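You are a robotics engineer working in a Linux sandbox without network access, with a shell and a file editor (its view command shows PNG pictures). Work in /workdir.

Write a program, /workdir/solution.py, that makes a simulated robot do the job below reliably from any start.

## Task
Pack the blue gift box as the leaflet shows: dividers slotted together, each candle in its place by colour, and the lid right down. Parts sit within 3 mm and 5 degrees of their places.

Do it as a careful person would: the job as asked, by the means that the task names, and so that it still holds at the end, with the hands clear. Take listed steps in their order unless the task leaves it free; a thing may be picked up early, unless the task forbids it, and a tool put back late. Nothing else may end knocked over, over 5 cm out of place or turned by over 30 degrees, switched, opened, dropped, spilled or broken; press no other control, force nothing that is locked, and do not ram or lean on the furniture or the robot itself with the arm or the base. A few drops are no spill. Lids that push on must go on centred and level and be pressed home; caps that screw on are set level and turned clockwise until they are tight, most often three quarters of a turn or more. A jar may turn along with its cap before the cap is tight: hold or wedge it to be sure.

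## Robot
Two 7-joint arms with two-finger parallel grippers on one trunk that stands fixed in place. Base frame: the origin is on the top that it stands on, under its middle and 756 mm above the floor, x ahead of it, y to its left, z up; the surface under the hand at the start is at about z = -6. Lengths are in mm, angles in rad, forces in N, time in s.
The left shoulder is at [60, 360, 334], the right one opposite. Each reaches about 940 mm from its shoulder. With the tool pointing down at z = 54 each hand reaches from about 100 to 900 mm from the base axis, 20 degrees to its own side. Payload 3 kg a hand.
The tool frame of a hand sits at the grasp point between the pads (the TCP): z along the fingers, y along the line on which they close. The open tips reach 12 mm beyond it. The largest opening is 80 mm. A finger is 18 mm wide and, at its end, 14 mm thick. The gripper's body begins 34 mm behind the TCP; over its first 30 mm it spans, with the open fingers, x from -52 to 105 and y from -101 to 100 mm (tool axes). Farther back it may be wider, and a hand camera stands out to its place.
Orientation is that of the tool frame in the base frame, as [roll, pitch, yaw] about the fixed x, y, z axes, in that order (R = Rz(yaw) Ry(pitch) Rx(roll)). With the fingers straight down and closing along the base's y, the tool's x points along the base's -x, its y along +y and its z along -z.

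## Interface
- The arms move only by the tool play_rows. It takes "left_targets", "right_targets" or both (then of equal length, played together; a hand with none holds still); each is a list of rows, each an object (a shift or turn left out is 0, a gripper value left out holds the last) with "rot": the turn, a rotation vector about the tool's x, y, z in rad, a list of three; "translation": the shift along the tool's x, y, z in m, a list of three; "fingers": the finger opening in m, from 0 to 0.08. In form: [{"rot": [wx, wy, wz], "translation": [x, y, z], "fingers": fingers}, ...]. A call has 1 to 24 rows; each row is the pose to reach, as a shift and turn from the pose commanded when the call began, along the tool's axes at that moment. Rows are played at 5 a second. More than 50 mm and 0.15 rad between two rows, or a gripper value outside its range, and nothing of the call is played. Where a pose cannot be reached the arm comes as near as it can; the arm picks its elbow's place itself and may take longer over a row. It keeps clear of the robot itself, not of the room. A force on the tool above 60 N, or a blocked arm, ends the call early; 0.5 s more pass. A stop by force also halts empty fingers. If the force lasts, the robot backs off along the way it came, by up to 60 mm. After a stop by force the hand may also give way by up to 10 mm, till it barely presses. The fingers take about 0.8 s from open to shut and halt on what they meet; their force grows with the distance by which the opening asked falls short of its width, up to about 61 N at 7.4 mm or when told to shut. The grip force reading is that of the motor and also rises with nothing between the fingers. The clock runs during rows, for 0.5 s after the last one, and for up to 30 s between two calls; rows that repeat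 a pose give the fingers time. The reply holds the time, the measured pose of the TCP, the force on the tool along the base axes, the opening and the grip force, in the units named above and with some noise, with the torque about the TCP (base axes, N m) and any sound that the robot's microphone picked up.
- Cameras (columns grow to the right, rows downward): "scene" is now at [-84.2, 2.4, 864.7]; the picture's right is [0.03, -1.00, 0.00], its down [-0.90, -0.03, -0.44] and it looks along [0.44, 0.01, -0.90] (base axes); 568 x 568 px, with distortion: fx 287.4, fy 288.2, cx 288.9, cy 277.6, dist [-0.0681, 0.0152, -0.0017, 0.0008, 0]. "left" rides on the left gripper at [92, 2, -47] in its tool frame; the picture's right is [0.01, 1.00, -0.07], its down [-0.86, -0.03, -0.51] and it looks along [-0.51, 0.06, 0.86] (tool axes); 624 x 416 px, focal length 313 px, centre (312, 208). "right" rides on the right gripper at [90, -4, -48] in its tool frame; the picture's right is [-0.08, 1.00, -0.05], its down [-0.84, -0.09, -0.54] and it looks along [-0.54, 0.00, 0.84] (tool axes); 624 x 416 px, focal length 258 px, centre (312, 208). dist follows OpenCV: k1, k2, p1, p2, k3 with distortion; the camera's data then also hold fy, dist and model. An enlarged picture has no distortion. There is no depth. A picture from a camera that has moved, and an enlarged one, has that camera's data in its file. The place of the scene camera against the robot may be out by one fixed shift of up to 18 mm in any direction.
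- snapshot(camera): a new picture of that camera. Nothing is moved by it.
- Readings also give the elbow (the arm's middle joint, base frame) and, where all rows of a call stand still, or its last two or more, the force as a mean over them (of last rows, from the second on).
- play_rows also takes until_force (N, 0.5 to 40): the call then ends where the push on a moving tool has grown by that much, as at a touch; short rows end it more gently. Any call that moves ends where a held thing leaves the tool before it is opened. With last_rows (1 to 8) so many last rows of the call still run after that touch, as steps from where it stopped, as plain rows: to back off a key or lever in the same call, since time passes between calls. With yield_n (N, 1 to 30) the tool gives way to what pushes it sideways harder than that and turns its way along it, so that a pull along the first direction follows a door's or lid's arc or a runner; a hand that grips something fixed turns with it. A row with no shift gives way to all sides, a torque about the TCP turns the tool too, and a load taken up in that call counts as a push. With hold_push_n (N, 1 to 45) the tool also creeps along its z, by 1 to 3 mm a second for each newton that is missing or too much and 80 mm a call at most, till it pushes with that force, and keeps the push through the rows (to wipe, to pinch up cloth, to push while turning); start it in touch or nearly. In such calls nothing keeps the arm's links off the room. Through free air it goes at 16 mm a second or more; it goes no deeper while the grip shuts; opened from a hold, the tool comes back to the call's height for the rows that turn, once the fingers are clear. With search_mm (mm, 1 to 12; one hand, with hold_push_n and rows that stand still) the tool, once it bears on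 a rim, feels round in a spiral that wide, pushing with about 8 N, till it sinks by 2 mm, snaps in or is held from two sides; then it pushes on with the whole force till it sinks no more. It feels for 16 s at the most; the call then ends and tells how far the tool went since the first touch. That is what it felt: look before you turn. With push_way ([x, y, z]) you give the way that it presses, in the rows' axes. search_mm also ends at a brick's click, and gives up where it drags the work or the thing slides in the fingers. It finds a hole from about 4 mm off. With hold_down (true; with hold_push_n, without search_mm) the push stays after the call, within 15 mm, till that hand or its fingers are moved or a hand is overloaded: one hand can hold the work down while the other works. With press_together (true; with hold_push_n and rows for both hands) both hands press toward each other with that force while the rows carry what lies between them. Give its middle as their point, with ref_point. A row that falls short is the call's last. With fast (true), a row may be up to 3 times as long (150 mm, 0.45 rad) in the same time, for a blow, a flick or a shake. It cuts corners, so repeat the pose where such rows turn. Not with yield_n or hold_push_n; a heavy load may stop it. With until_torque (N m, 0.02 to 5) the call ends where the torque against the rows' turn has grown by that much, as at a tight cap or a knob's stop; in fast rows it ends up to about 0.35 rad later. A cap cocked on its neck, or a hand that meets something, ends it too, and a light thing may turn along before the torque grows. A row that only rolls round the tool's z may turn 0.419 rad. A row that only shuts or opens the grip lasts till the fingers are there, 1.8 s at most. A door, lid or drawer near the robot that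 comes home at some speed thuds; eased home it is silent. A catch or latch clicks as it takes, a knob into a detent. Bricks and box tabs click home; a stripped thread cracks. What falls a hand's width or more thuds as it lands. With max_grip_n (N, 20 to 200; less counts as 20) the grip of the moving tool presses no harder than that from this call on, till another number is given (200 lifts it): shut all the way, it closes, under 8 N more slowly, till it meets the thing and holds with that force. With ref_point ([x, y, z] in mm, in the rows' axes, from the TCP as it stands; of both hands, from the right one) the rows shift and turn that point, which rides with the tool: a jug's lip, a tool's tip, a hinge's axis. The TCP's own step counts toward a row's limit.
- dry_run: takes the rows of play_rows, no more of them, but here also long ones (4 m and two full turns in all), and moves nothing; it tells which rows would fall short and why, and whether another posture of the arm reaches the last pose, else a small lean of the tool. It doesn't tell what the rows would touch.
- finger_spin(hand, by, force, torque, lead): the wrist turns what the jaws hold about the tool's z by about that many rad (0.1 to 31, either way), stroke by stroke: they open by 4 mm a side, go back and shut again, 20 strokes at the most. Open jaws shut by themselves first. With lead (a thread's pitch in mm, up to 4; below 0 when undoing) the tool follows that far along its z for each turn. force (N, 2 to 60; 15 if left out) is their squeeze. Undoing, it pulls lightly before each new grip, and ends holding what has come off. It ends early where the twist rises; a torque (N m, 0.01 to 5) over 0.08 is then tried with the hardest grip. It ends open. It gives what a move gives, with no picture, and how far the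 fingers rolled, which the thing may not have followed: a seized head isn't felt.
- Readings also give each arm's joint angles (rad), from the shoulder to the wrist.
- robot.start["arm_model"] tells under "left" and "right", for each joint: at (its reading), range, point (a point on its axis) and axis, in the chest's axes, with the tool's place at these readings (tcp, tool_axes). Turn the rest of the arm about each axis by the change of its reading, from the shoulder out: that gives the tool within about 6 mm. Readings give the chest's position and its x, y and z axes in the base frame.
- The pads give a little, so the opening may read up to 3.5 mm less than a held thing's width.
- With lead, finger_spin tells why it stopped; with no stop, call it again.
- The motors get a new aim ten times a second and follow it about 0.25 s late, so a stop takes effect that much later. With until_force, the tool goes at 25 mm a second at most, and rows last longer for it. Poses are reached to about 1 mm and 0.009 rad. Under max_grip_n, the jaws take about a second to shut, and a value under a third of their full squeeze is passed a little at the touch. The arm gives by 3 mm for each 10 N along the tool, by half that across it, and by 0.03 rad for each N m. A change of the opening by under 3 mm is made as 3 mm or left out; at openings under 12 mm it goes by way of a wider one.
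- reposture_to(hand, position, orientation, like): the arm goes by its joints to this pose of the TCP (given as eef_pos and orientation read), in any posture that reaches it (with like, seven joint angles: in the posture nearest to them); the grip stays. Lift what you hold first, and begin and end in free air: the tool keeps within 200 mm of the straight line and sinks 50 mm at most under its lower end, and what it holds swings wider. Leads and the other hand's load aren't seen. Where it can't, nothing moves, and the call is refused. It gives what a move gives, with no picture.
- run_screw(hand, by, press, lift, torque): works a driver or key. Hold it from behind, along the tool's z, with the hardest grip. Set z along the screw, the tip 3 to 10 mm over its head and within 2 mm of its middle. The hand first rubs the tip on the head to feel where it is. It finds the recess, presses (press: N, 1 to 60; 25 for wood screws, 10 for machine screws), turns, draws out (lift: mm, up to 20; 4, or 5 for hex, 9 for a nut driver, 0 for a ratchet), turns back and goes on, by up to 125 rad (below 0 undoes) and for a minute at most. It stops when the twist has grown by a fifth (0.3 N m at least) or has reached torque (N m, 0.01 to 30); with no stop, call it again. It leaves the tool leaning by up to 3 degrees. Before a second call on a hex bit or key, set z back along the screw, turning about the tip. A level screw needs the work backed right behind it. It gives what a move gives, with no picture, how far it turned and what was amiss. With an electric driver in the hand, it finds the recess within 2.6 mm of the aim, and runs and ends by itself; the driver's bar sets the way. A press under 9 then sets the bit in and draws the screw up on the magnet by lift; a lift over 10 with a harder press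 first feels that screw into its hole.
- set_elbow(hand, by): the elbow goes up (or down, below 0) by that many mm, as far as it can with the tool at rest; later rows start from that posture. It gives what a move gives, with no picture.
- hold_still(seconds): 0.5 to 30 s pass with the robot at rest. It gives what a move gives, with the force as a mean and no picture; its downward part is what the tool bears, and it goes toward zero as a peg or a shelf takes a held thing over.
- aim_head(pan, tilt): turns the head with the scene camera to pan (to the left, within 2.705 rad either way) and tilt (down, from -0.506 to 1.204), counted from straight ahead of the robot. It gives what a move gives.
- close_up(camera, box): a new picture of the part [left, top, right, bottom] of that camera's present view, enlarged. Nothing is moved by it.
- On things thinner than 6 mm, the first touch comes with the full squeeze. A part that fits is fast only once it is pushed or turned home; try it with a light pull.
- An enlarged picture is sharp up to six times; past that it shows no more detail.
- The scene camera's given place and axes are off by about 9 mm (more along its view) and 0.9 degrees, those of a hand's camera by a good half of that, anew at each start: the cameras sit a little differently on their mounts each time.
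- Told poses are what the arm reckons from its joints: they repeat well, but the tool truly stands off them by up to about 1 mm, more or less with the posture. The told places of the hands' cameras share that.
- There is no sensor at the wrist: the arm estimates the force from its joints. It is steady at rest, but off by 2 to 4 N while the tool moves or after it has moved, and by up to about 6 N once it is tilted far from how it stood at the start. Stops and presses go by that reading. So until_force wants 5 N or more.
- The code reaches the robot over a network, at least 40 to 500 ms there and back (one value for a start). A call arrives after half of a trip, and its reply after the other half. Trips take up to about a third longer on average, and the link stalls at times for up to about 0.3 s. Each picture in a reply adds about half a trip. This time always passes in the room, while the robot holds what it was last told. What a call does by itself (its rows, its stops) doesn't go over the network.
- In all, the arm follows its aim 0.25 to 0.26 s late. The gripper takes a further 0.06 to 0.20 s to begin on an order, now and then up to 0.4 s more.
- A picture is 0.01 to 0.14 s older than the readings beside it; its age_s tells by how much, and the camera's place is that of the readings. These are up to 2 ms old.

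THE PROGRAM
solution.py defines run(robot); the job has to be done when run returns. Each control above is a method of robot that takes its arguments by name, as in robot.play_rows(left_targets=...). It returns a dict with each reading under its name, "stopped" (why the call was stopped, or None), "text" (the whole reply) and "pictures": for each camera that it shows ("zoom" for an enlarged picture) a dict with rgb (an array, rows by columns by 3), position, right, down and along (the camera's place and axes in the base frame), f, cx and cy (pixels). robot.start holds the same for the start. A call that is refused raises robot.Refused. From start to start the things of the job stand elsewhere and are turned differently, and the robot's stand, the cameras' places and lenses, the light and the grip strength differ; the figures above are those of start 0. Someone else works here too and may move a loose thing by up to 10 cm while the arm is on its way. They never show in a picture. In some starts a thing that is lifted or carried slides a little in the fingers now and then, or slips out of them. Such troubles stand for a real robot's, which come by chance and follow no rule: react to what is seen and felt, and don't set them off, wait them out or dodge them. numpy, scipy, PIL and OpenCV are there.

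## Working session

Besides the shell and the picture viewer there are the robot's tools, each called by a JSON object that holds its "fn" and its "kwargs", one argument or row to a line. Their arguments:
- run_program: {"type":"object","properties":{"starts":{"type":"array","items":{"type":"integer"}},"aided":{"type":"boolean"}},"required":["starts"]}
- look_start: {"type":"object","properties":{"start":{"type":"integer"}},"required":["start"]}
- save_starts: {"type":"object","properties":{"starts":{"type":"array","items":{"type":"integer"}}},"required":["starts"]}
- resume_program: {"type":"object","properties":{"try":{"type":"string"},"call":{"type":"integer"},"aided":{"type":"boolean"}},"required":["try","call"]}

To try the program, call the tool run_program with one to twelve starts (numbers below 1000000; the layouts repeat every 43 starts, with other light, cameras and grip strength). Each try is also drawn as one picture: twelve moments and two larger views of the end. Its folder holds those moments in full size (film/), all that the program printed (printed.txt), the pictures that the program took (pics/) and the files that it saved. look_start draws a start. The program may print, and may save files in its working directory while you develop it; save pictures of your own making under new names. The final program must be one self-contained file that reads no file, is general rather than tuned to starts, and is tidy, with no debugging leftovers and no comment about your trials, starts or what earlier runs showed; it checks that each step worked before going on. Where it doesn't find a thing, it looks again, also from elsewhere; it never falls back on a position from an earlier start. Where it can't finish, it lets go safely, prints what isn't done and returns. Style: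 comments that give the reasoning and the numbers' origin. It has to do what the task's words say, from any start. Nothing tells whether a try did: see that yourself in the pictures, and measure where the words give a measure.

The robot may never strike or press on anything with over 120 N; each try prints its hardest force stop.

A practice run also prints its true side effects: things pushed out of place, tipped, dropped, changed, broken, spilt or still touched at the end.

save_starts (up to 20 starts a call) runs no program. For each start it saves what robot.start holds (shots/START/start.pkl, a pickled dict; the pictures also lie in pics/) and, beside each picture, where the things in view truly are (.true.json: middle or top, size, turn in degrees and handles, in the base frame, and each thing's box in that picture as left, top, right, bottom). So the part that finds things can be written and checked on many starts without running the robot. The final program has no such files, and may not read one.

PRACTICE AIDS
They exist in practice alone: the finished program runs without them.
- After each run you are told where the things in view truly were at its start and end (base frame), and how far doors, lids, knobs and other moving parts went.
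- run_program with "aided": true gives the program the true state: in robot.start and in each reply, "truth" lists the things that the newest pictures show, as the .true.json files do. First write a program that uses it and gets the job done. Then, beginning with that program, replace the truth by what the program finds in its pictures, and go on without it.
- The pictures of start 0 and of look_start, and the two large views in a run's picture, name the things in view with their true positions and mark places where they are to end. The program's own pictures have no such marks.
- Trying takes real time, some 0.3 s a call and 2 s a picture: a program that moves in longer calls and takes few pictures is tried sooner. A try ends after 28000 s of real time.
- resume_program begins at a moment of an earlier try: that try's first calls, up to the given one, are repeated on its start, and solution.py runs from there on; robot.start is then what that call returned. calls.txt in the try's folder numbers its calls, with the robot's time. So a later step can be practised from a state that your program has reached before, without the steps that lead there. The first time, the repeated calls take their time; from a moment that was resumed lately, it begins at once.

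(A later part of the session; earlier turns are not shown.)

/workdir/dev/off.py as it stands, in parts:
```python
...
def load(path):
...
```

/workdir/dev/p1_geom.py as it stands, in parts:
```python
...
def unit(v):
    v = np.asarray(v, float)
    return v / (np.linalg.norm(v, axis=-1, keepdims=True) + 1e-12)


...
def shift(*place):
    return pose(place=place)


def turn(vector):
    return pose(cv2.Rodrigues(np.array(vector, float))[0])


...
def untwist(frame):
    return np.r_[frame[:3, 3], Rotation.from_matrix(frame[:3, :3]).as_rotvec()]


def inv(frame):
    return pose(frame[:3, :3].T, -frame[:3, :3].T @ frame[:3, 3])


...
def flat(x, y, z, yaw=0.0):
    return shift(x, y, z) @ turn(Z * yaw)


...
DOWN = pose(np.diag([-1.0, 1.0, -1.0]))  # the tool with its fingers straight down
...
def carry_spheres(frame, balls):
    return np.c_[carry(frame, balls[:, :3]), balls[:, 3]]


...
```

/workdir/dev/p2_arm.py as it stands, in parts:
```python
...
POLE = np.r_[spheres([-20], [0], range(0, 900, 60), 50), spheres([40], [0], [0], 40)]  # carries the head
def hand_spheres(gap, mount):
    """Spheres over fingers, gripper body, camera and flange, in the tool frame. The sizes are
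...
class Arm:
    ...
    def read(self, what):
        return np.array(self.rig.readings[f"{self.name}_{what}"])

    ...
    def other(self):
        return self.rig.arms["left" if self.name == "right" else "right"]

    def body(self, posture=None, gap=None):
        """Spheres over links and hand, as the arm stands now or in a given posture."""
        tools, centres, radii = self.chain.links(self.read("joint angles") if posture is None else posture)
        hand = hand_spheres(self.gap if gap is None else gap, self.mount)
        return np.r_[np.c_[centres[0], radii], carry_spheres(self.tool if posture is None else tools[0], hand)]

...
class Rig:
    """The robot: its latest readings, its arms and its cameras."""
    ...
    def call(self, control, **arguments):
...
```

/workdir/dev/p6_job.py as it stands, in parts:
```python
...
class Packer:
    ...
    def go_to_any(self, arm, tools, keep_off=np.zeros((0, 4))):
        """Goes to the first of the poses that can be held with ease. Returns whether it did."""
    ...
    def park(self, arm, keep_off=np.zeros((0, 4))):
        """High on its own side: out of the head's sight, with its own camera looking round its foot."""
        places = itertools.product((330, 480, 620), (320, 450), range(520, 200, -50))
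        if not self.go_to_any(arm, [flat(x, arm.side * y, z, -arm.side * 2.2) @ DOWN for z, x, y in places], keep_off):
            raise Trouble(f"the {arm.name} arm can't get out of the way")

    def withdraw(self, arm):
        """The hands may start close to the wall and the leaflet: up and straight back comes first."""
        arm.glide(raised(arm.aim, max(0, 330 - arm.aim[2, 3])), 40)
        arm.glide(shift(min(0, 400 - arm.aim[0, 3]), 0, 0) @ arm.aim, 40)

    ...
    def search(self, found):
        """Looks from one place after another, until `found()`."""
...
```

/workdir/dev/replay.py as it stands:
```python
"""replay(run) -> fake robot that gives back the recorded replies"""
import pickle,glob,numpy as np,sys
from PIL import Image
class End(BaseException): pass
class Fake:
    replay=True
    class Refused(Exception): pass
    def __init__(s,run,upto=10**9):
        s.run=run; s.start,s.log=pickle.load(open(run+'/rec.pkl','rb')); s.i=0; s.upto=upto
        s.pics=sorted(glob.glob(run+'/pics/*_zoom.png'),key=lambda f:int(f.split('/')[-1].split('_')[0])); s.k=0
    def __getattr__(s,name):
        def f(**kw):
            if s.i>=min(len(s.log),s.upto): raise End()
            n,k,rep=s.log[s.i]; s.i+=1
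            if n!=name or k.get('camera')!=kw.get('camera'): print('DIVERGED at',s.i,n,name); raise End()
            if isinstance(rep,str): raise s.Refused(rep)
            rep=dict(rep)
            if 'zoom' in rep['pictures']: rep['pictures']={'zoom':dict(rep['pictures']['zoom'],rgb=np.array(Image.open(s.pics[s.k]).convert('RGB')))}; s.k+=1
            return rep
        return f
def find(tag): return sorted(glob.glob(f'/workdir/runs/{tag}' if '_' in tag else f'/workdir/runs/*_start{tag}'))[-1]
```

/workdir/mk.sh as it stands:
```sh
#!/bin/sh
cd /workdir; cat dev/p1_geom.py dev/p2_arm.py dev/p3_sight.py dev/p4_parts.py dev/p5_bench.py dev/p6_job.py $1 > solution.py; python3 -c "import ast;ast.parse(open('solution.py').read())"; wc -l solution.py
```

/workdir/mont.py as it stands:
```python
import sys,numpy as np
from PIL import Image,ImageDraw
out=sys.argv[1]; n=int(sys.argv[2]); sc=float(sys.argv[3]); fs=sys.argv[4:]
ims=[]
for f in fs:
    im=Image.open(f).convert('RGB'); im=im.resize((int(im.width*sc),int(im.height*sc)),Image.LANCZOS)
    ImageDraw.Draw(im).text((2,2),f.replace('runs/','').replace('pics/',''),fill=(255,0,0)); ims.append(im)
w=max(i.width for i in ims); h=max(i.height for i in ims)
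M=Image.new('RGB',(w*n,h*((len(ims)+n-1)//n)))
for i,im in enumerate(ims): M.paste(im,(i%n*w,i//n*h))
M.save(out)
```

```bash
cd /workdir && cat > dev/rec.py <<'EOF'
import pickle,sys,numpy as np
np.set_printoptions(precision=2,suppress=True,linewidth=200)
sys.path.insert(0,'/workdir/dev')
from replay import find
start,log=pickle.load(open(find(sys.argv[1])+'/rec.pkl','rb'))
a,b=int(sys.argv[2]),int(sys.argv[3])
for n in range(a,min(b,len(log))+1):
    name,kw,rep=log[n-1]
    if isinstance(rep,str): print(n,name,'REFUSED',rep); continue
    h=kw.get('hand') or kw.get('camera') or ('left' if 'left_targets' in kw else 'right')
    if name in('close_up',): print(n,name,h); continue
    if name=='dry_run': print(n,name,rep['text'][:400]); continue
    rows=kw.get(h+'_targets'); o={k:v for k,v in kw.items() if not k.endswith('targets') and k not in('hand','like','orientation','position')}
    print(n,name,h,(len(rows),{k:np.round(np.array(v)*(1000 if k!='rot' else 1),2).tolist() for k,v in rows[-1].items()}) if rows else np.round(kw.get('position',0)),o,'->',np.array(rep[h+'_eef_pos']),'F',np.array(rep[h+'_ft_force']),'gap',rep[h+'_finger_gap'],'q',np.array(rep[h+'_joint angles']),str(rep['stopped'])[:90])
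    if len(sys.argv)>4: print('   ',rep['text'][:int(sys.argv[4])])
EOF
python3 dev/rec.py 015_start2 338 348 330
```

```text
338 reposture_to right [537. -99. 277.] {} -> [536.7 -98.4 276.1] F [1.7 0.3 1.2] gap 80.1 q [ 0.29  0.14  0.12  2.02  0.31  1.17 -2.23] None
    time: 454.8
left_eef_pos: [399.1, -8.6, 121.1]
left_orientation: [-3.138, 0.001, 0.065]
left_ft_force: [-1.0, -2.0, 0.0]
left_torque: [0.26, -0.09, -0.09]
left_finger_gap: 80.1
left_gripper_force: 0.0
left_joint angles: [0.733, 0.234, 0.089, 2.395, -0.044, 0.518, -2.218]
left_elbow: [169.1, 252.2, 622.0]
right_eef_pos: [536.7, -
339 reposture_to left [ 176. -239.  122.] {} -> [ 175.8 -239.9  122.4] F [ 0.6 -0.7  1.4] gap 80.1 q [ 1.28  0.48  0.1   1.99 -0.08  0.68 -1.7 ] None
    time: 456.6
left_eef_pos: [175.8, -239.9, 122.4]
left_orientation: [-3.14, -0.003, 0.005]
left_ft_force: [0.6, -0.7, 1.4]
left_torque: [0.05, 0.07, -0.21]
left_finger_gap: 80.1
left_gripper_force: 0.1
left_joint angles: [1.278, 0.478, 0.105, 1.988, -0.082, 0.679, -1.702]
left_elbow: [114.8, 148.1, 577.0]
right_eef_pos: [536.5, -
340 play_rows left (2, {'fingers': 80.0}) {} -> [ 176.1 -239.6  122.4] F [ 0.3 -1.4  1.2] gap 80.1 q [ 1.27  0.48  0.11  1.99 -0.08  0.68 -1.71] None
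    time: 457.6
left_eef_pos: [176.1, -239.6, 122.4]
left_orientation: [3.142, -0.002, -0.003]
left_ft_force: [0.3, -1.4, 1.2]
left_mean force: [0.39, -1.26, 1.3]
left_torque: [0.12, 0.02, -0.19]
left_finger_gap: 80.1
left_gripper_force: 0.0
left_joint angles: [1.274, 0.478, 0.108, 1.99, -0.082, 0.677, -1.71]
left_elbow: [115.2, 149
341 close_up left
342 play_rows left (4, {'translation': [-0.14, 1.1, 33.92], 'rot': [-0.0, -0.0, 0.0]}) {} -> [ 176.4 -239.6  113. ] F [ 0.6 -1.2  2.7] gap 80.1 q [ 1.27  0.5   0.11  1.99 -0.09  0.66 -1.71] None
    time: 458.9
left_eef_pos: [176.4, -239.6, 113.0]
left_orientation: [3.142, -0.002, -0.003]
left_ft_force: [0.6, -1.2, 2.7]
left_torque: [0.16, 0.07, -0.16]
left_finger_gap: 80.1
left_gripper_force: 0.1
left_joint angles: [1.274, 0.497, 0.108, 1.988, -0.087, 0.66, -1.707]
left_elbow: [117.1, 144.1, 573.0]
left hand out of reach, 
343 close_up left
344 play_rows left (2, {'fingers': 54.73}) {} -> [ 176.4 -239.6  113. ] F [ 0.6 -1.2  2.7] gap 55.0 q [ 1.27  0.5   0.11  1.99 -0.09  0.66 -1.71] None
    time: 460.5
left_eef_pos: [176.4, -239.6, 113.0]
left_orientation: [3.142, -0.002, -0.003]
left_ft_force: [0.6, -1.2, 2.7]
left_mean force: [0.57, -1.18, 2.6]
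left_torque: [0.16, 0.07, -0.15]
left_finger_gap: 55.0
left_gripper_force: 0.0
left_joint angles: [1.274, 0.497, 0.108, 1.988, -0.087, 0.66, -1.707]
left_elbow: [117.1, 14
345 play_rows left (2, {'translation': [0.39, 0.22, 19.26], 'rot': [0.0, 0.0, 0.0]}) {} -> [ 176.4 -239.6  113. ] F [ 0.5 -1.2  2.7] gap 55.0 q [ 1.27  0.5   0.11  1.99 -0.09  0.66 -1.71] None
    time: 461.3
left_eef_pos: [176.4, -239.6, 113.0]
left_orientation: [3.142, -0.002, -0.003]
left_ft_force: [0.5, -1.2, 2.7]
left_torque: [0.16, 0.06, -0.15]
left_finger_gap: 55.0
left_gripper_force: 0.1
left_joint angles: [1.274, 0.497, 0.108, 1.988, -0.087, 0.66, -1.707]
left_elbow: [117.1, 144.1, 573.0]
left hand out of reach, 
346 play_rows left (7, {'translation': [-0.0, 0.0, 25.0], 'rot': [0.0, 0.0, 0.0]}) {'until_force': 9} -> [ 176.3 -239.6  111.8] F [ 0.3 -1.3  2.1] gap 55.0 q [ 1.27  0.5   0.11  1.99 -0.09  0.66 -1.71] None
    time: 462.1
left_eef_pos: [176.3, -239.6, 111.8]
left_orientation: [3.142, -0.002, -0.003]
left_ft_force: [0.3, -1.3, 2.1]
left_torque: [0.19, 0.05, -0.12]
left_finger_gap: 55.0
left_gripper_force: 0.1
left_joint angles: [1.274, 0.499, 0.108, 1.988, -0.087, 0.658, -1.707]
left_elbow: [117.2, 143.9, 572.1]
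left hand out of reach,
347 play_rows left (2, {'fingers': 0.0}) {'max_grip_n': 40} -> [ 176.4 -239.7  111.9] F [ 0.2 -1.3  2.1] gap 0.0 q [ 1.27  0.5   0.11  1.99 -0.09  0.66 -1.71] None
    time: 463.4
left_eef_pos: [176.4, -239.7, 111.9]
left_orientation: [3.142, -0.002, -0.003]
left_ft_force: [0.2, -1.3, 2.1]
left_mean force: [0.28, -1.24, 2.08]
left_torque: [0.18, 0.05, -0.12]
left_finger_gap: 0.0
left_gripper_force: 15.9
left_joint angles: [1.274, 0.499, 0.108, 1.988, -0.087, 0.658, -1.707]
left_elbow: [117.2, 
348 play_rows left (13, {'translation': [-0.0, 0.0, -96.38], 'rot': [0.0, 0.0, 0.0]}) {} -> [ 176.  -239.9  208.6] F [-0.2 -0.3  0.1] gap 0.0 q [ 1.24  0.33  0.15  1.96 -0.07  0.85 -1.72] None
    time: 466.6
left_eef_pos: [176.0, -239.9, 208.6]
left_orientation: [3.142, -0.002, -0.003]
left_ft_force: [-0.2, -0.3, 0.1]
left_torque: [0.15, -0.13, -0.01]
left_finger_gap: 0.0
left_gripper_force: 15.9
left_joint angles: [1.241, 0.332, 0.147, 1.963, -0.066, 0.85, -1.721]
left_elbow: [107.1, 185.9, 605.9]
right_eef_pos: [536.5,
```

```bash
cd /workdir && cat > dev/t8.py <<'EOF'
exec(open('/workdir/dev/off.py').read())
sys.path.insert(0,'/workdir/dev')
from replay import find
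start,log=pickle.load(open(find('015_start2')+'/rec.pkl','rb'))
print(log[341][2]['text'][300:520])
class R: pass
R.start=start
rig=Rig(R); rig.readings.update(log[344][2])
L,Rr=rig.arms['left'],rig.arms['right']
b=L.body()
for nm,o in (('pole',POLE),('col',Rr.column),('other',Rr.body())):
    d=np.linalg.norm(b[:,None,:3]-o[:,:3],axis=-1)-b[:,3:]-o[:,3]; i,j=np.unravel_index(d.argmin(),d.shape); print(nm,d.min(),i,b[i],o[j])
EOF
python3 dev/t8.py; ls runs/015_start2/film
```

```text
73.0]
left hand out of reach, approached as far as the arm can: row 2 (row 2: the arm would meet the robot's body; short by 7.0 mm and 0.0 rad)
right_eef_pos: [536.5, -98.7, 276.4]
right_orientation: [3.14, 0.347, -0.644
pole 47.495601236512385 15 [  81.72 -104.    395.69   50.  ] [-20.   0. 420.  50.]
col 34.43170091530321 65 [ 176.03 -311.63  188.97   32.  ] [  60.01 -359.88  175.     60.  ]
other 30.43602457163422 74 [ 175.93 -239.69  348.     55.  ] [  41.1  -297.69  334.1    62.  ]
00_0s.png
01_31s.png
02_56s.png
03_87s.png
04_111s.png
05_141s.png
06_176s.png
07_222s.png
08_276s.png
09_362s.png
10_449s.png
11_542s.png
```

```bash
cd /workdir && cat > dev/probe1.py <<'EOF'

def run(robot):
    import pickle
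    P = Packer(robot); rig = P.rig
    for arm in P.arms: P.withdraw(arm)
    for arm in P.arms: P.park(arm)
    arm = rig.arms['right']; out = []
    rnd = np.random.default_rng(1)
    for yaw0 in (0.3, 1.6, 2.9):
        P.go_to_any(arm, [flat(330, -100, 250, yaw0) @ DOWN])
        for k in range(110):
            target = [np.array([60, -360.]), np.array([60, 360.]), np.array([-20, 0.]), np.array([60, -360.])][k % 4]
            a = rnd.uniform(-0.3, 1.3) * (1 if target[1] < 0 else -1)
            way = np.array([np.cos(a), np.sin(a), 0]); z = rnd.uniform(20, 120)
            tilt = rnd.choice([0, 0, 0.3, -0.3, 0.6, -0.6])
            att = turn(Z * (yaw0 + rnd.uniform(-0.9, 0.9))) @ DOWN @ turn(Y * tilt)
            tools = [shift(*(np.r_[target, z] + way * d)) @ att for d in np.linspace(300, 70, 24)]
            rows = [untwist(inv(arm.aim) @ t) for t in tools]
            rep = rig.call('dry_run', right_targets=[{'translation': (r[:3] / 1000).tolist(), 'rot': r[3:].tolist()} for r in rows])
            out.append((k % 4, tools, rep['text'], {k: v for k, v in rig.readings.items() if k not in ('pictures', 'arm_model')}))
    pickle.dump((dict(robot.start), out), open('probe.pkl', 'wb'))
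EOF
./mk.sh dev/probe1.py
```

```text
1471 solution.py
```

{"fn": "run_program", "kwargs": {
  "starts": [2],
  "aided": true
}}

```text
start 2: the program ran to its end; ended at 57 s after 343 calls; force stops 0; side effects: none; picture: runs/016_start2/film.png
truly, at the start (base frame, mm): gift box middle [381.0, 7.0, 16.0], turned 49.0 degrees; long divider middle [237.0, 282.0, 27.0], turned 110.0 degrees; short divider middle [278.0, 297.0, 27.0], turned 110.0 degrees; short divider middle [319.0, 311.0, 27.0], turned 110.0 degrees; cream votive middle [372.0, 346.0, 37.0], turned 91.0 degrees; purple votive middle [387.0, 226.0, 37.0], turned 48.0 degrees; yellow votive middle [306.0, -162.0, 36.0], turned 139.0 degrees; yellow votive middle [176.0, -241.0, 26.0], turned -102.0 degrees; purple votive middle [270.0, -214.0, 36.0], turned -49.0 degrees; cream votive middle [401.0, 424.0, 37.0], turned 79.0 degrees; gift box lid middle [407.0, -222.0, 40.0], turned -98.0 degrees; yellow t-shirt middle [600.0, 95.0, 44.0], its own corners (two of the hem, then the upper outer ends) [[500.0, 129.0, 0.0], [532.0, 113.0, 0.0], [507.0, 47.0, 29.0], [507.0, 61.0, 2.0]], the middle of its top edge [660.0, 78.0, 77.0], 12% lying open; gift box leaflet middle [637.0, -317.0, 131.0], turned -85.0 degrees; divider board middle [315.0, 309.0, 9.0], turned -70.0 degrees; lid board middle [381.0, -278.0, 3.0], turned -84.0 degrees
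truly, at the end (base frame, mm): gift box middle [381.0, 7.0, 16.0], turned 49.0 degrees; long divider middle [237.0, 282.0, 27.0], turned 110.0 degrees; short divider middle [278.0, 297.0, 27.0], turned 110.0 degrees; short divider middle [319.0, 311.0, 27.0], turned 110.0 degrees; cream votive middle [372.0, 346.0, 37.0], turned 91.0 degrees; purple votive middle [387.0, 226.0, 37.0], turned 48.0 degrees; yellow votive middle [306.0, -162.0, 36.0], turned 139.0 degrees; yellow votive middle [176.0, -241.0, 26.0], turned -102.0 degrees; purple votive middle [270.0, -214.0, 36.0], turned -49.0 degrees; cream votive middle [401.0, 424.0, 37.0], turned 79.0 degrees; gift box lid middle [407.0, -222.0, 40.0], turned -98.0 degrees; lid board middle [381.0, -278.0, 3.0], turned -84.0 degrees; divider board middle [315.0, 309.0, 9.0], turned -70.0 degrees; yellow t-shirt middle [600.0, 95.0, 44.0], its own corners (two of the hem, then the upper outer ends) [[500.0, 129.0, 0.0], [532.0, 113.0, 0.0], [507.0, 47.0, 29.0], [507.0, 61.0, 2.0]], the middle of its top edge [660.0, 78.0, 77.0], 12% lying open; gift box leaflet middle [637.0, -317.0, 131.0], turned -85.0 degrees
```

```bash
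cd /workdir && cat > dev/t8.py <<'EOF'
exec(open('/workdir/dev/off.py').read())
import re
start,out=pickle.load(open('/workdir/runs/016_start2/probe.pkl','rb'))
for o in out[:6]: print(o[0],o[2][:420]); print()
import collections
print(collections.Counter(m for o in out for m in set(re.findall(r'row \d+: ([^;]*);',o[2]))))
EOF
python3 dev/t8.py
```

```text
0 right hand would fall short: row 6, 7, 8, 9, 10, 11, 12, 13, 14, 15, 16, 17, 18, 19, 20, 21, 22, 23, 24 (row 6: joint 4 at its end (1 is at the shoulder); short by 9.0 mm and 0.0 rad; no clear posture reaches the last pose from here)

1 right hand would fall short: row 11, 12, 13, 14, 15, 16, 17, 18, 19, 20, 21, 22, 23, 24 (row 11: the arm would meet the other arm; short by 7.0 mm and 0.0 rad; no clear posture reaches the last pose from here)

2 right hand would fall short: row 21, 22, 23, 24 (row 21: the arm would meet the robot's body; short by 12.0 mm and 0.0 rad; no clear posture reaches the last pose from here)

3 right hand would fall short: row 9, 10, 11, 12, 13, 14, 15, 16, 17, 18, 19, 20, 21, 22, 23, 24 (row 9: joint 4 at its end (1 is at the shoulder); short by 9.0 mm and 0.0 rad; no clear posture reaches the last pose from here)

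0 right hand would fall short: row 3, 4, 5, 6, 7, 8, 9, 10, 11, 12, 13, 14, 15, 16, 17, 18, 19, 20, 21, 22, 23, 24 (row 3: the arm would meet the robot's body; short by 7.0 mm and 0.0 rad; no clear posture reaches the last pose from here)

1 right hand would fall short: row 15, 16, 17, 18, 19, 20, 21, 22, 23, 24 (row 15: the arm would meet the other arm; short by 9.0 mm and 0.0 rad; no clear posture reaches the last pose from here)

Counter({"the arm would meet the robot's body": 139, 'joint 4 at its end (1 is at the shoulder)': 101, 'the arm would meet the other arm': 43, 'joint 2, 4 at its end (1 is at the shoulder)': 18, 'the arm is stretched': 12, 'joint 4, 7 at its end (1 is at the shoulder)': 9, 'joint 4, 6 at its end (1 is at the shoulder)': 3, 'joint 3, 4 at its end (1 is at the shoulder)': 2, "the arm can't take that pose from this posture": 1})
```

```bash
cd /workdir && cat > dev/t8.py <<'EOF'
exec(open('/workdir/dev/off.py').read())
import re
start,out=pickle.load(open('/workdir/runs/016_start2/probe.pkl','rb'))
class R: pass
R.start=start
rig=Rig(R); A=rig.arms['right']
H=hand_spheres(80,A.mount)
res={0:[],1:[],2:[]}
for k,tools,text,rd in out:
    m=re.search(r'\(row (\d+): ([^;]*); short by ([\d.]+) mm',text)
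    if not m or "robot's body" not in m[2] or int(m[1])<2 or float(m[3])>20: continue
    i=int(m[1])-1; t=tools[i].copy(); t[:3,3]+=unit(tools[0][:3,3]-t[:3,3])*float(m[3])
    b=carry_spheres(t,H); k=k%3
    c=[A.chain.point[0],A.other.chain.point[0],np.array([-20,0,0])][k]
    d=np.linalg.norm(b[:,:2]-c[:2],axis=1)-b[:,3]; j=d.argmin()
    res[k].append((round(d[j]),tuple(H[j].round().astype(int).tolist()),round(b[j,2]),round(np.degrees(np.arctan2(*(b[j,:2]-c[:2])[::-1])))))
for k in res:
    print(k,len(res[k])); print(sorted(res[k]))
EOF
python3 dev/t8.py
```

```text
0 62
[(70, (94, 6, -56, 25), 159, 45), (70, (94, 6, -56, 25), 193, -8), (72, (0, 0, -235, 55), 294, 57), (75, (94, 6, -56, 25), 198, 20), (78, (94, 6, -56, 25), 218, 4), (79, (94, 6, -56, 25), 167, 32), (79, (94, 6, -56, 25), 216, -9), (86, (94, 6, -56, 25), 155, 42), (88, (94, 6, -56, 25), 122, -7), (93, (0, 0, -235, 55), 259, 28), (94, (0, 0, -235, 55), 263, 27), (95, (0, 72, -76, 32), 110, 30), (95, (94, 6, -56, 25), 87, 17), (98, (94, 6, -56, 25), 67, 23), (99, (0, 55, -128, 35), 195, 14), (100, (0, 0, -235, 55), 259, 13), (100, (94, 6, -56, 25), 117, 78), (100, (94, 6, -56, 25), 159, -4), (102, (0, 0, -180, 55), 221, 12), (102, (0, 72, -76, 32), 100, 2), (102, (0, 72, -76, 32), 109, 77), (103, (0, -72, -76, 32), 96, 79), (103, (0, 0, -180, 55), 226, 10), (103, (0, 72, -76, 32), 119, 64), (104, (0, -72, -76, 32), 108, 26), (104, (0, 0, -235, 55), 250, 74), (104, (0, 72, -76, 32), 97, 81), (104, (0, 72, -76, 32), 121, 28), (104, (94, 6, -56, 25), 102, 30), (104, (94, 6, -56, 25), 176, 10), (105, (-6, 51, 9, 3), 79, -7), (105, (0, -72, -76, 32), 98, 57), (105, (0, -55, -128, 35), 180, 61), (105, (0, 0, -180, 55), 206, 45), (105, (0, 72, -76, 32), 103, 76), (105, (0, 72, -76, 32), 115, 65), (105, (0,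 82, -55, 22), 72, 6), (105, (0, 82, -55, 22), 76, 22), (105, (0, 82, -55, 22), 83, 10), (106, (0, 72, -76, 32), 109, 43), (107, (-6, 51, 9, 3), 47, 48), (107, (0, 0, -235, 55), 247, 69), (107, (0, 82, -55, 22), 99, 95), (108, (6, -51, 9, 3), 85, 54), (108, (94, 6, -56, 25), 127, 18), (108, (94, 6, -56, 25), 192, 7), (109, (0, -82, -55, 22), 72, 37), (109, (0, 82, -55, 22), 90, 71), (109, (94, 6, -56, 25), 67, -4), (113, (0, 0, -235, 55), 281, 58), (113, (0, 0, -235, 55), 294, 59), (113, (94, 6, -56, 25), 118, 26), (114, (0, 0, -235, 55), 300, 56), (117, (0, 82, -55, 22), 91, 58), (117, (94, 6, -56, 25), 198, 10), (121, (0, 0, -235, 55), 305, 69), (124, (94, 6, -56, 25), 95, 0), (130, (-6, -51, 9, 3), 100, 6), (134, (0, -55, -128, 35), 212, 66), (153, (0, 72, -76, 32), 134, -6), (159, (0, 72, -76, 32), 189, 7), (165, (0, 82, -55, 22), 169, 8)]
1 29
[(66, (0, 0, -235, 55), 249, -13), (78, (94, 6, -56, 25), 199, -84), (84, (0, 0, -235, 55), 215, -46), (90, (94, 6, -56, 25), 126, -65), (92, (94, 6, -56, 25), 106, -47), (93, (94, 6, -56, 25), 157, -56), (94, (0, 55, -128, 35), 160, 0), (97, (94, 6, -56, 25), 161, -33), (99, (0, -82, -55, 22), 168, -44), (101, (0, -72, -76, 32), 115, -41), (101, (0, -72, -76, 32), 178, -73), (101, (0, 72, -76, 32), 125, -37), (102, (0, -72, -76, 32), 150, -38), (102, (0, 72, -76, 32), 154, -39), (102, (0, 72, -76, 32), 154, -16), (102, (0, 72, -76, 32), 183, -52), (103, (0, 72, -76, 32), 135, -30), (103, (0, 82, -55, 22), 158, -57), (105, (0, 0, -180, 55), 221, -19), (106, (-41, 7, -48, 13), 126, -70), (106, (0, 72, -76, 32), 170, -12), (106, (0, 82, -55, 22), 136, -83), (107, (0, -55, -128, 35), 169, -25), (107, (0, 72, -76, 32), 85, -44), (107, (0, 72, -76, 32), 100, -51), (107, (0, 82, -55, 22), 108, -81), (111, (-6, 51, 9, 3), 77, -33), (111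, (-6, 51, 9, 3), 88, -63), (113, (-6, -51, 9, 3), 112, -51)]
2 40
[(-6, (0, 0, -235, 55), 290, 41), (-6, (0, 0, -235, 55), 307, -25), (1, (0, 0, -235, 55), 260, -72), (1, (0, 0, -235, 55), 277, 15), (1, (0, 0, -235, 55), 293, 18), (9, (94, 6, -56, 25), 151, -41), (10, (0, 0, -235, 55), 303, -78), (10, (0, 55, -128, 35), 239, -7), (16, (0, 55, -128, 35), 166, -13), (17, (94, 6, -56, 25), 169, 42), (20, (0, -55, -128, 35), 237, 24), (20, (0, 55, -128, 35), 163, -15), (23, (0, 55, -128, 35), 171, 0), (24, (0, 0, -180, 55), 293, 10), (24, (0, 72, -76, 32), 156, -36), (25, (0, 72, -76, 32), 151, 14), (26, (0, 82, -55, 22), 164, -56), (27, (0, 0, -180, 55), 275, -12), (28, (94, 6, -56, 25), 200, -67), (31, (0, 72, -76, 32), 156, -2), (32, (0, 72, -76, 32), 150, -11), (34, (0, 72, -76, 32), 145, 10), (34, (0, 82, -55, 22), 145, -3), (34, (94, 6, -56, 25), 175, -60), (37, (0, 72, -76, 32), 100, -64), (37, (0, 72, -76, 32), 131, 6), (38, (0, 82, -55, 22), 120, -34), (39, (0, 72, -76, 32), 151, 21), (40, (0, 82, -55, 22), 122, -30), (43, (0, 82, -55, 22), 114, 32), (45, (94, 6, -56, 25), 147, -10), (47, (0, 72, -76, 32), 98, -33), (48, (0, 72, -76, 32), 103, -13), (50, (0, 72, -76, 32), 181, -53), (50, (94, 6, -56, 25), 85, 17), (51, (-41, -7, -48, 13), 98, -17), (52, (0, 0, -180, 55), 213, 14), (60, (0, 82, -55, 22), 97, -32), (68, (0, 72, -76, 32), 187, -46), (97, (0, 0, -235, 55), 320, -23)]
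```

```bash
cd /workdir && head -c 1500 truth_all.txt; echo; cat shots/14/pics/*scene.true.json | head -c 1800; echo; cd runs/015_start0; grep -n "measure" printed.txt | sed -n '20,34p' | cut -c1-170; python3 /workdir/mont.py /workdir/m.png 2 1 o290.jpg o291.jpg o293.jpg o294.jpg
```

```text
== 0
   gift box [330.0, 46.0, 11.0] [148.0, 101.0, 35.0] -172.0 0 [-6.0, 28.0]
   long divider [262.0, 252.0, 22.0] [136.0, 2.0, 31.0] 96.0 0 [7.0, 38.0]
   short divider [305.0, 257.0, 22.0] [90.0, 2.0, 31.0] 96.0 0 [7.0, 38.0]
   short divider [348.0, 261.0, 22.0] [90.0, 2.0, 31.0] 96.0 0 [7.0, 38.0]
   purple votive [330.0, -409.0, 33.0] [39.0, 39.0, 56.0] 140.0 0 [5.0, 61.0]
   cream votive [376.0, 387.0, 32.0] [39.0, 39.0, 56.0] -93.0 0 [4.0, 60.0]
   yellow votive [431.0, 419.0, 21.0] [39.0, 39.0, 56.0] -80.0 0 [-6.0, 49.0]
   yellow votive [235.0, -329.0, 21.0] [39.0, 39.0, 56.0] -56.0 0 [-6.0, 49.0]
   cream votive [256.0, -405.0, 21.0] [39.0, 39.0, 56.0] 78.0 0 [-6.0, 49.0]
   purple votive [317.0, 370.0, 32.0] [39.0, 39.0, 56.0] -25.0 0 [4.0, 60.0]
   gift box lid [462.0, -236.0, 36.0] [148.0, 101.0, 63.0] -101.0 0 [5.0, 68.0]
   gift box leaflet [663.0, -294.0, 126.0] [420.0, 193.0, 265.0] -84.0 0 [-6.0, 259.0]
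   yellow t-shirt [626.0, 97.0, 39.0] None None None None
   lid board [398.0, -295.0, -1.0] [268.0, 265.0, 11.0] -82.0 0 [-6.0, 5.0]
   divider board [343.0, 261.0, 5.0] [250.0, 269.0, 22.0] -84.0 0 [-6.0, 16.0]
== 1
   gift box [394.0, 32.0, 15.0] [154.0, 105.0, 36.0] -58.0 0 [-3.0, 33.0]
   long divider [273.0, 316.0, 27.0] [141.0, 2.0, 32.0] 94.0 0 [11.0, 43.0]
   short divider [318.0, 319.0, 27.0] [93.0, 2.0, 32.0] 94.0 0 [11.0, 43.0]
   short divider [363.0, 322.0, 27.0] [93.0, 2.0, 32.0] 94.0 0 [11.0, 43.0]
   purple votive [195.0, -197.0, 26.0] [41.
{"time_s": 0.0, "things": [{"name": "gift box", "centre": [342.0, -14.0, 12.0], "size": [147.0, 101.0, 34.0], "yaw": 29.0, "tilt": 0, "foot_top_z": [-5.0, 30.0], "box": [230, 278, 282, 329]}, {"name": "long divider", "centre": [290.0, 258.0, 24.0], "size": [136.0, 2.0, 31.0], "yaw": 90.0, "tilt": 0, "foot_top_z": [9.0, 39.0], "box": [150, 324, 195, 337]}, {"name": "short divider", "centre": [333.0, 257.0, 24.0], "size": [89.0, 2.0, 31.0], "yaw": 90.0, "tilt": 0, "foot_top_z": [9.0, 39.0], "box": [157, 313, 187, 322]}, {"name": "short divider", "centre": [376.0, 257.0, 24.0], "size": [89.0, 2.0, 31.0], "yaw": 90.0, "tilt": 0, "foot_top_z": [9.0, 39.0], "box": [157, 302, 187, 310]}, {"name": "cream votive", "centre": [371.0, 148.0, 33.0], "size": [39.0, 39.0, 55.0], "yaw": 4.0, "tilt": 0, "foot_top_z": [6.0, 61.0], "box": [197, 292, 212, 309]}, {"name": "yellow votive", "centre": [415.0, 254.0, 33.0], "size": [39.0, 39.0, 55.0], "yaw": 64.0, "tilt": 0, "foot_top_z": [6.0, 61.0], "box": [164, 286, 180, 303]}, {"name": "yellow votive", "centre": [174.0, -346.0, 14.0], "size": [39.0, 39.0, 55.0], "yaw": -91.0, "tilt": 90, "foot_top_z": [-9.0, 37.0], "box": [361, 319, 374, 338]}, {"name": "purple votive", "centre": [476.0,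 282.0, 33.0], "size": [39.0, 39.0, 55.0], "yaw": -37.0, "tilt": 0, "foot_top_z": [6.0, 61.0], "box": [156, 272, 171, 289]}, {"name": "cream votive", "centre": [257.0, -274.0, 34.0], "size": [39.0, 39.0, 55.0], "yaw": 172.0, "tilt": 0, "foot_top_z": [6.0, 61.0], "box": [334, 299, 348, 317]}, {"name": "gift box lid", "centre": [420.0, -283.0, 37.0], "size": [147.0, 101.0, 63.0], "yaw": -179.0, "tilt": 0, "foot_top_z": [6.0, 69.0], "box": [309, 243, 351, 290]}, {"name": "divider board", "centre": [371.0, 257.0, 6.0], "size": [249.0, 268.0, 22.0], "yaw": -90.0,
58:#226 t316 measure  -> cream candle box [332.6  48.8  -5.8   0.    0.    8.6] grip [ 8.6 -0.1 45.7  0.1 11.6 -0. ] sup (0.88,0.90,None,0.59) gap 38.4
65:#248 t355 measure  -> purple candle box [332.8  48.7  -5.7   0.    0.    8.7] grip [17.9 -0.1 42.8  0.1 22.3  0. ] sup (0.90,0.86,0.93,0.74) gap 38.2
66:#251 t358 measure  -> purple candle box [332.7  48.8  -5.6   0.    0.    8.6] grip [18.2 -0.2 42.6  0.1 22.2 -0. ] sup (0.92,0.86,0.89,0.59) gap 38.2
67:#261 t366 measure  -> purple candle box [332.8  48.8  -5.5   0.    0.    8.6] grip [18.4 -0.1 42.8  0.1 22.2 -0. ] sup (0.93,0.86,0.89,0.60) gap 38.2
69:#264 t371 measure  -> purple candle box [333.   48.8  -5.3   0.    0.    8.7] grip [18.8 -0.2 42.5  0.2 22.7 -0. ] sup (0.70,0.89,0.50,None) gap 38.2
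76:#284 t409 measure  -> purple candle box [331.7  47.7  -6.    0.    0.    8.7] grip [ 8.3  0.1 45.4 -0.1 11.5 -0. ] sup (0.83,0.90,0.38,0.45) gap 38.0
77:#287 t411 measure  -> purple candle box [331.6  47.8  -6.1   0.    0.    8.8] grip [ 8.3  0.2 45.9 -0.2 11.5 -0. ] sup (0.83,0.90,0.37,0.48) gap 38.0
78:#291 t414 measure  -> purple candle box [331.4  47.9  -6.3   0.    0.    8.8] grip [ 8.2  0.1 46.7 -0.1 11.6 -0. ] sup (0.84,0.90,0.40,0.00) gap 38.0
80:#294 t419 measure  -> purple candle box [331.6  48.   -6.5   0.    0.    8.8] grip [ 8.5  0.  45.4 -0.1 11.7 -0. ] sup (0.85,0.89,0.21,None) gap 38.0
87:#316 t458 measure  -> cream candle box [332.9  48.   -5.4   0.    0.    8.6] grip [ 8.8  0.2 46.1 -0.2 11.3 -0. ] sup (0.92,0.88,0.60,0.76) gap 38.0
88:#319 t460 measure  -> cream candle box [333.   48.   -5.3   0.    0.    8.6] grip [ 7.8  0.  45.6 -0.   9.9 -0. ] sup (0.89,0.83,0.82,0.75) gap 38.0
89:#327 t467 measure  -> cream candle box [333.1  48.   -5.    0.    0.    8.6] grip [ 7.8 -0.2 45.3  0.1 10.2  0. ] sup (0.87,0.84,0.82,0.82) gap 38.0
91:#330 t472 measure  -> cream candle box [332.8  47.9  -5.4   0.    0.    8.6] grip [ 9.2  0.1 45.4  0.1 11.3 -0. ] sup (0.84,0.78,None,None) gap 38.0
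```

View /workdir/m.png

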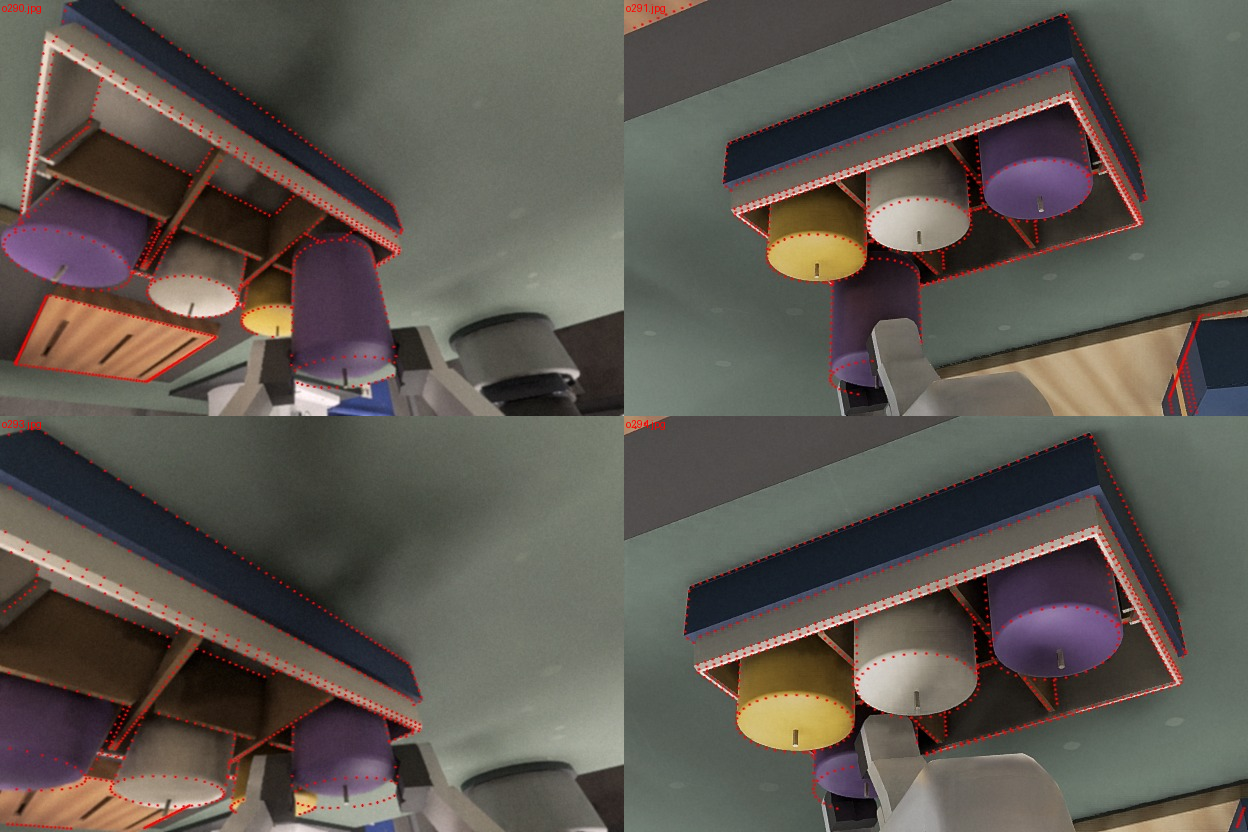

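```bash
cd /workdir && cat > dev/layouts.py <<'EOF'
import json,glob,pickle,numpy as np
def layout(s):
    T=[]
    srcs=[json.load(open(f))['things'] for f in glob.glob(f'/workdir/shots/{s}/pics/*.true.json')]
    for r in glob.glob(f'/workdir/runs/00[78]_start{s}'):
        t=pickle.load(open(r+'/log.pkl','rb'))['truth']
        srcs.append(list(t.values()) if isinstance(t,dict) else t)
    for src in srcs:
        for t in src:
            if not any(u['name']==t['name'] and np.linalg.norm(np.subtract(u['centre'],t['centre']))<15 for u in T): T.append(t)
    return T
if __name__=='__main__':
    L={s:layout(s) for s in range(31)}; pickle.dump(L,open('/workdir/dev/layouts.pkl','wb'))
    for s,T in L.items():
        C=[t for t in T if 'votive' in t['name']]
        out=[]
        for t in C:
            c=np.array(t['centre']); d=np.hypot(c[0]-60,abs(c[1])-360)
            nn=min(np.linalg.norm(c[:2]-u['centre'][:2]) for u in C if u is not t)
            if t['tilt']>10 or d<190: out.append('%s(%d,%d) d%d n%d%s'%('L' if t['tilt']>10 else 'u',c[0],c[1],d,nn,' yaw%d'%t['yaw'] if t['tilt']>10 else ''))
        l=[t for t in T if t['name']=='long divider'][0]['centre']
        print(s,len(C),'long d%d'%np.hypot(l[0]-60,l[1]-360),'; '.join(out))
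EOF
python3 dev/layouts.py
```

```text
0 6 long d229 u(235,-329) d177 n78
1 6 long d217 
2 6 long d193 u(176,-241) d166 n97
3 6 long d228 
4 6 long d201 u(199,-285) d157 n73
5 6 long d268 L(564,370) d504 n131 yaw-18; u(198,-406) d145 n101; L(593,242) d545 n131 yaw-112; u(220,-307) d168 n101; L(171,-206) d189 n112 yaw85
6 6 long d192 L(142,-241) d144 n115 yaw-89; L(286,191) d282 n230 yaw-175; u(219,-327) d162 n98
7 6 long d192 u(146,-216) d167 n78; u(194,-309) d143 n88
8 6 long d206 L(511,464) d462 n129 yaw87; u(113,-225) d145 n129
9 6 long d206 u(197,-254) d173 n179
10 6 long d201 u(188,-337) d130 n191
11 6 long d254 
12 6 long d182 u(192,-230) d185 n81; L(245,-365) d185 n138 yaw-175
13 6 long d248 u(202,-343) d143 n72; u(241,-404) d186 n72
14 6 long d251 L(174,-346) d114 n92 yaw-91; u(200,-435) d158 n92
15 6 long d241 u(208,-358) d148 n79
16 6 long d230 u(172,-256) d152 n63
17 6 long d241 u(208,-368) d148 n182
18 6 long d202 
19 6 long d227 u(204,-293) d158 n105; L(532,333) d472 n179 yaw-94
20 6 long d190 u(203,-254) d178 n116
21 6 long d190 u(208,-354) d148 n79
22 6 long d160 L(156,-261) d137 n90 yaw93
23 6 long d221 L(496,217) d458 n108 yaw100; L(225,-185) d240 n205 yaw3; u(247,333) d188 n185
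24 6 long d189 u(226,-290) d180 n80; L(419,519) d392 n166 yaw9
25 6 long d257 u(211,-249) d187 n75
26 6 long d174 
27 6 long d224 L(183,-344) d124 n99 yaw87; L(480,479) d436 n141 yaw174
28 6 long d186 u(191,-237) d179 n91
29 6 long d207 u(166,-269) d139 n130
30 6 long d263 u(216,-265) d182 n82; u(224,-377) d164 n112
```

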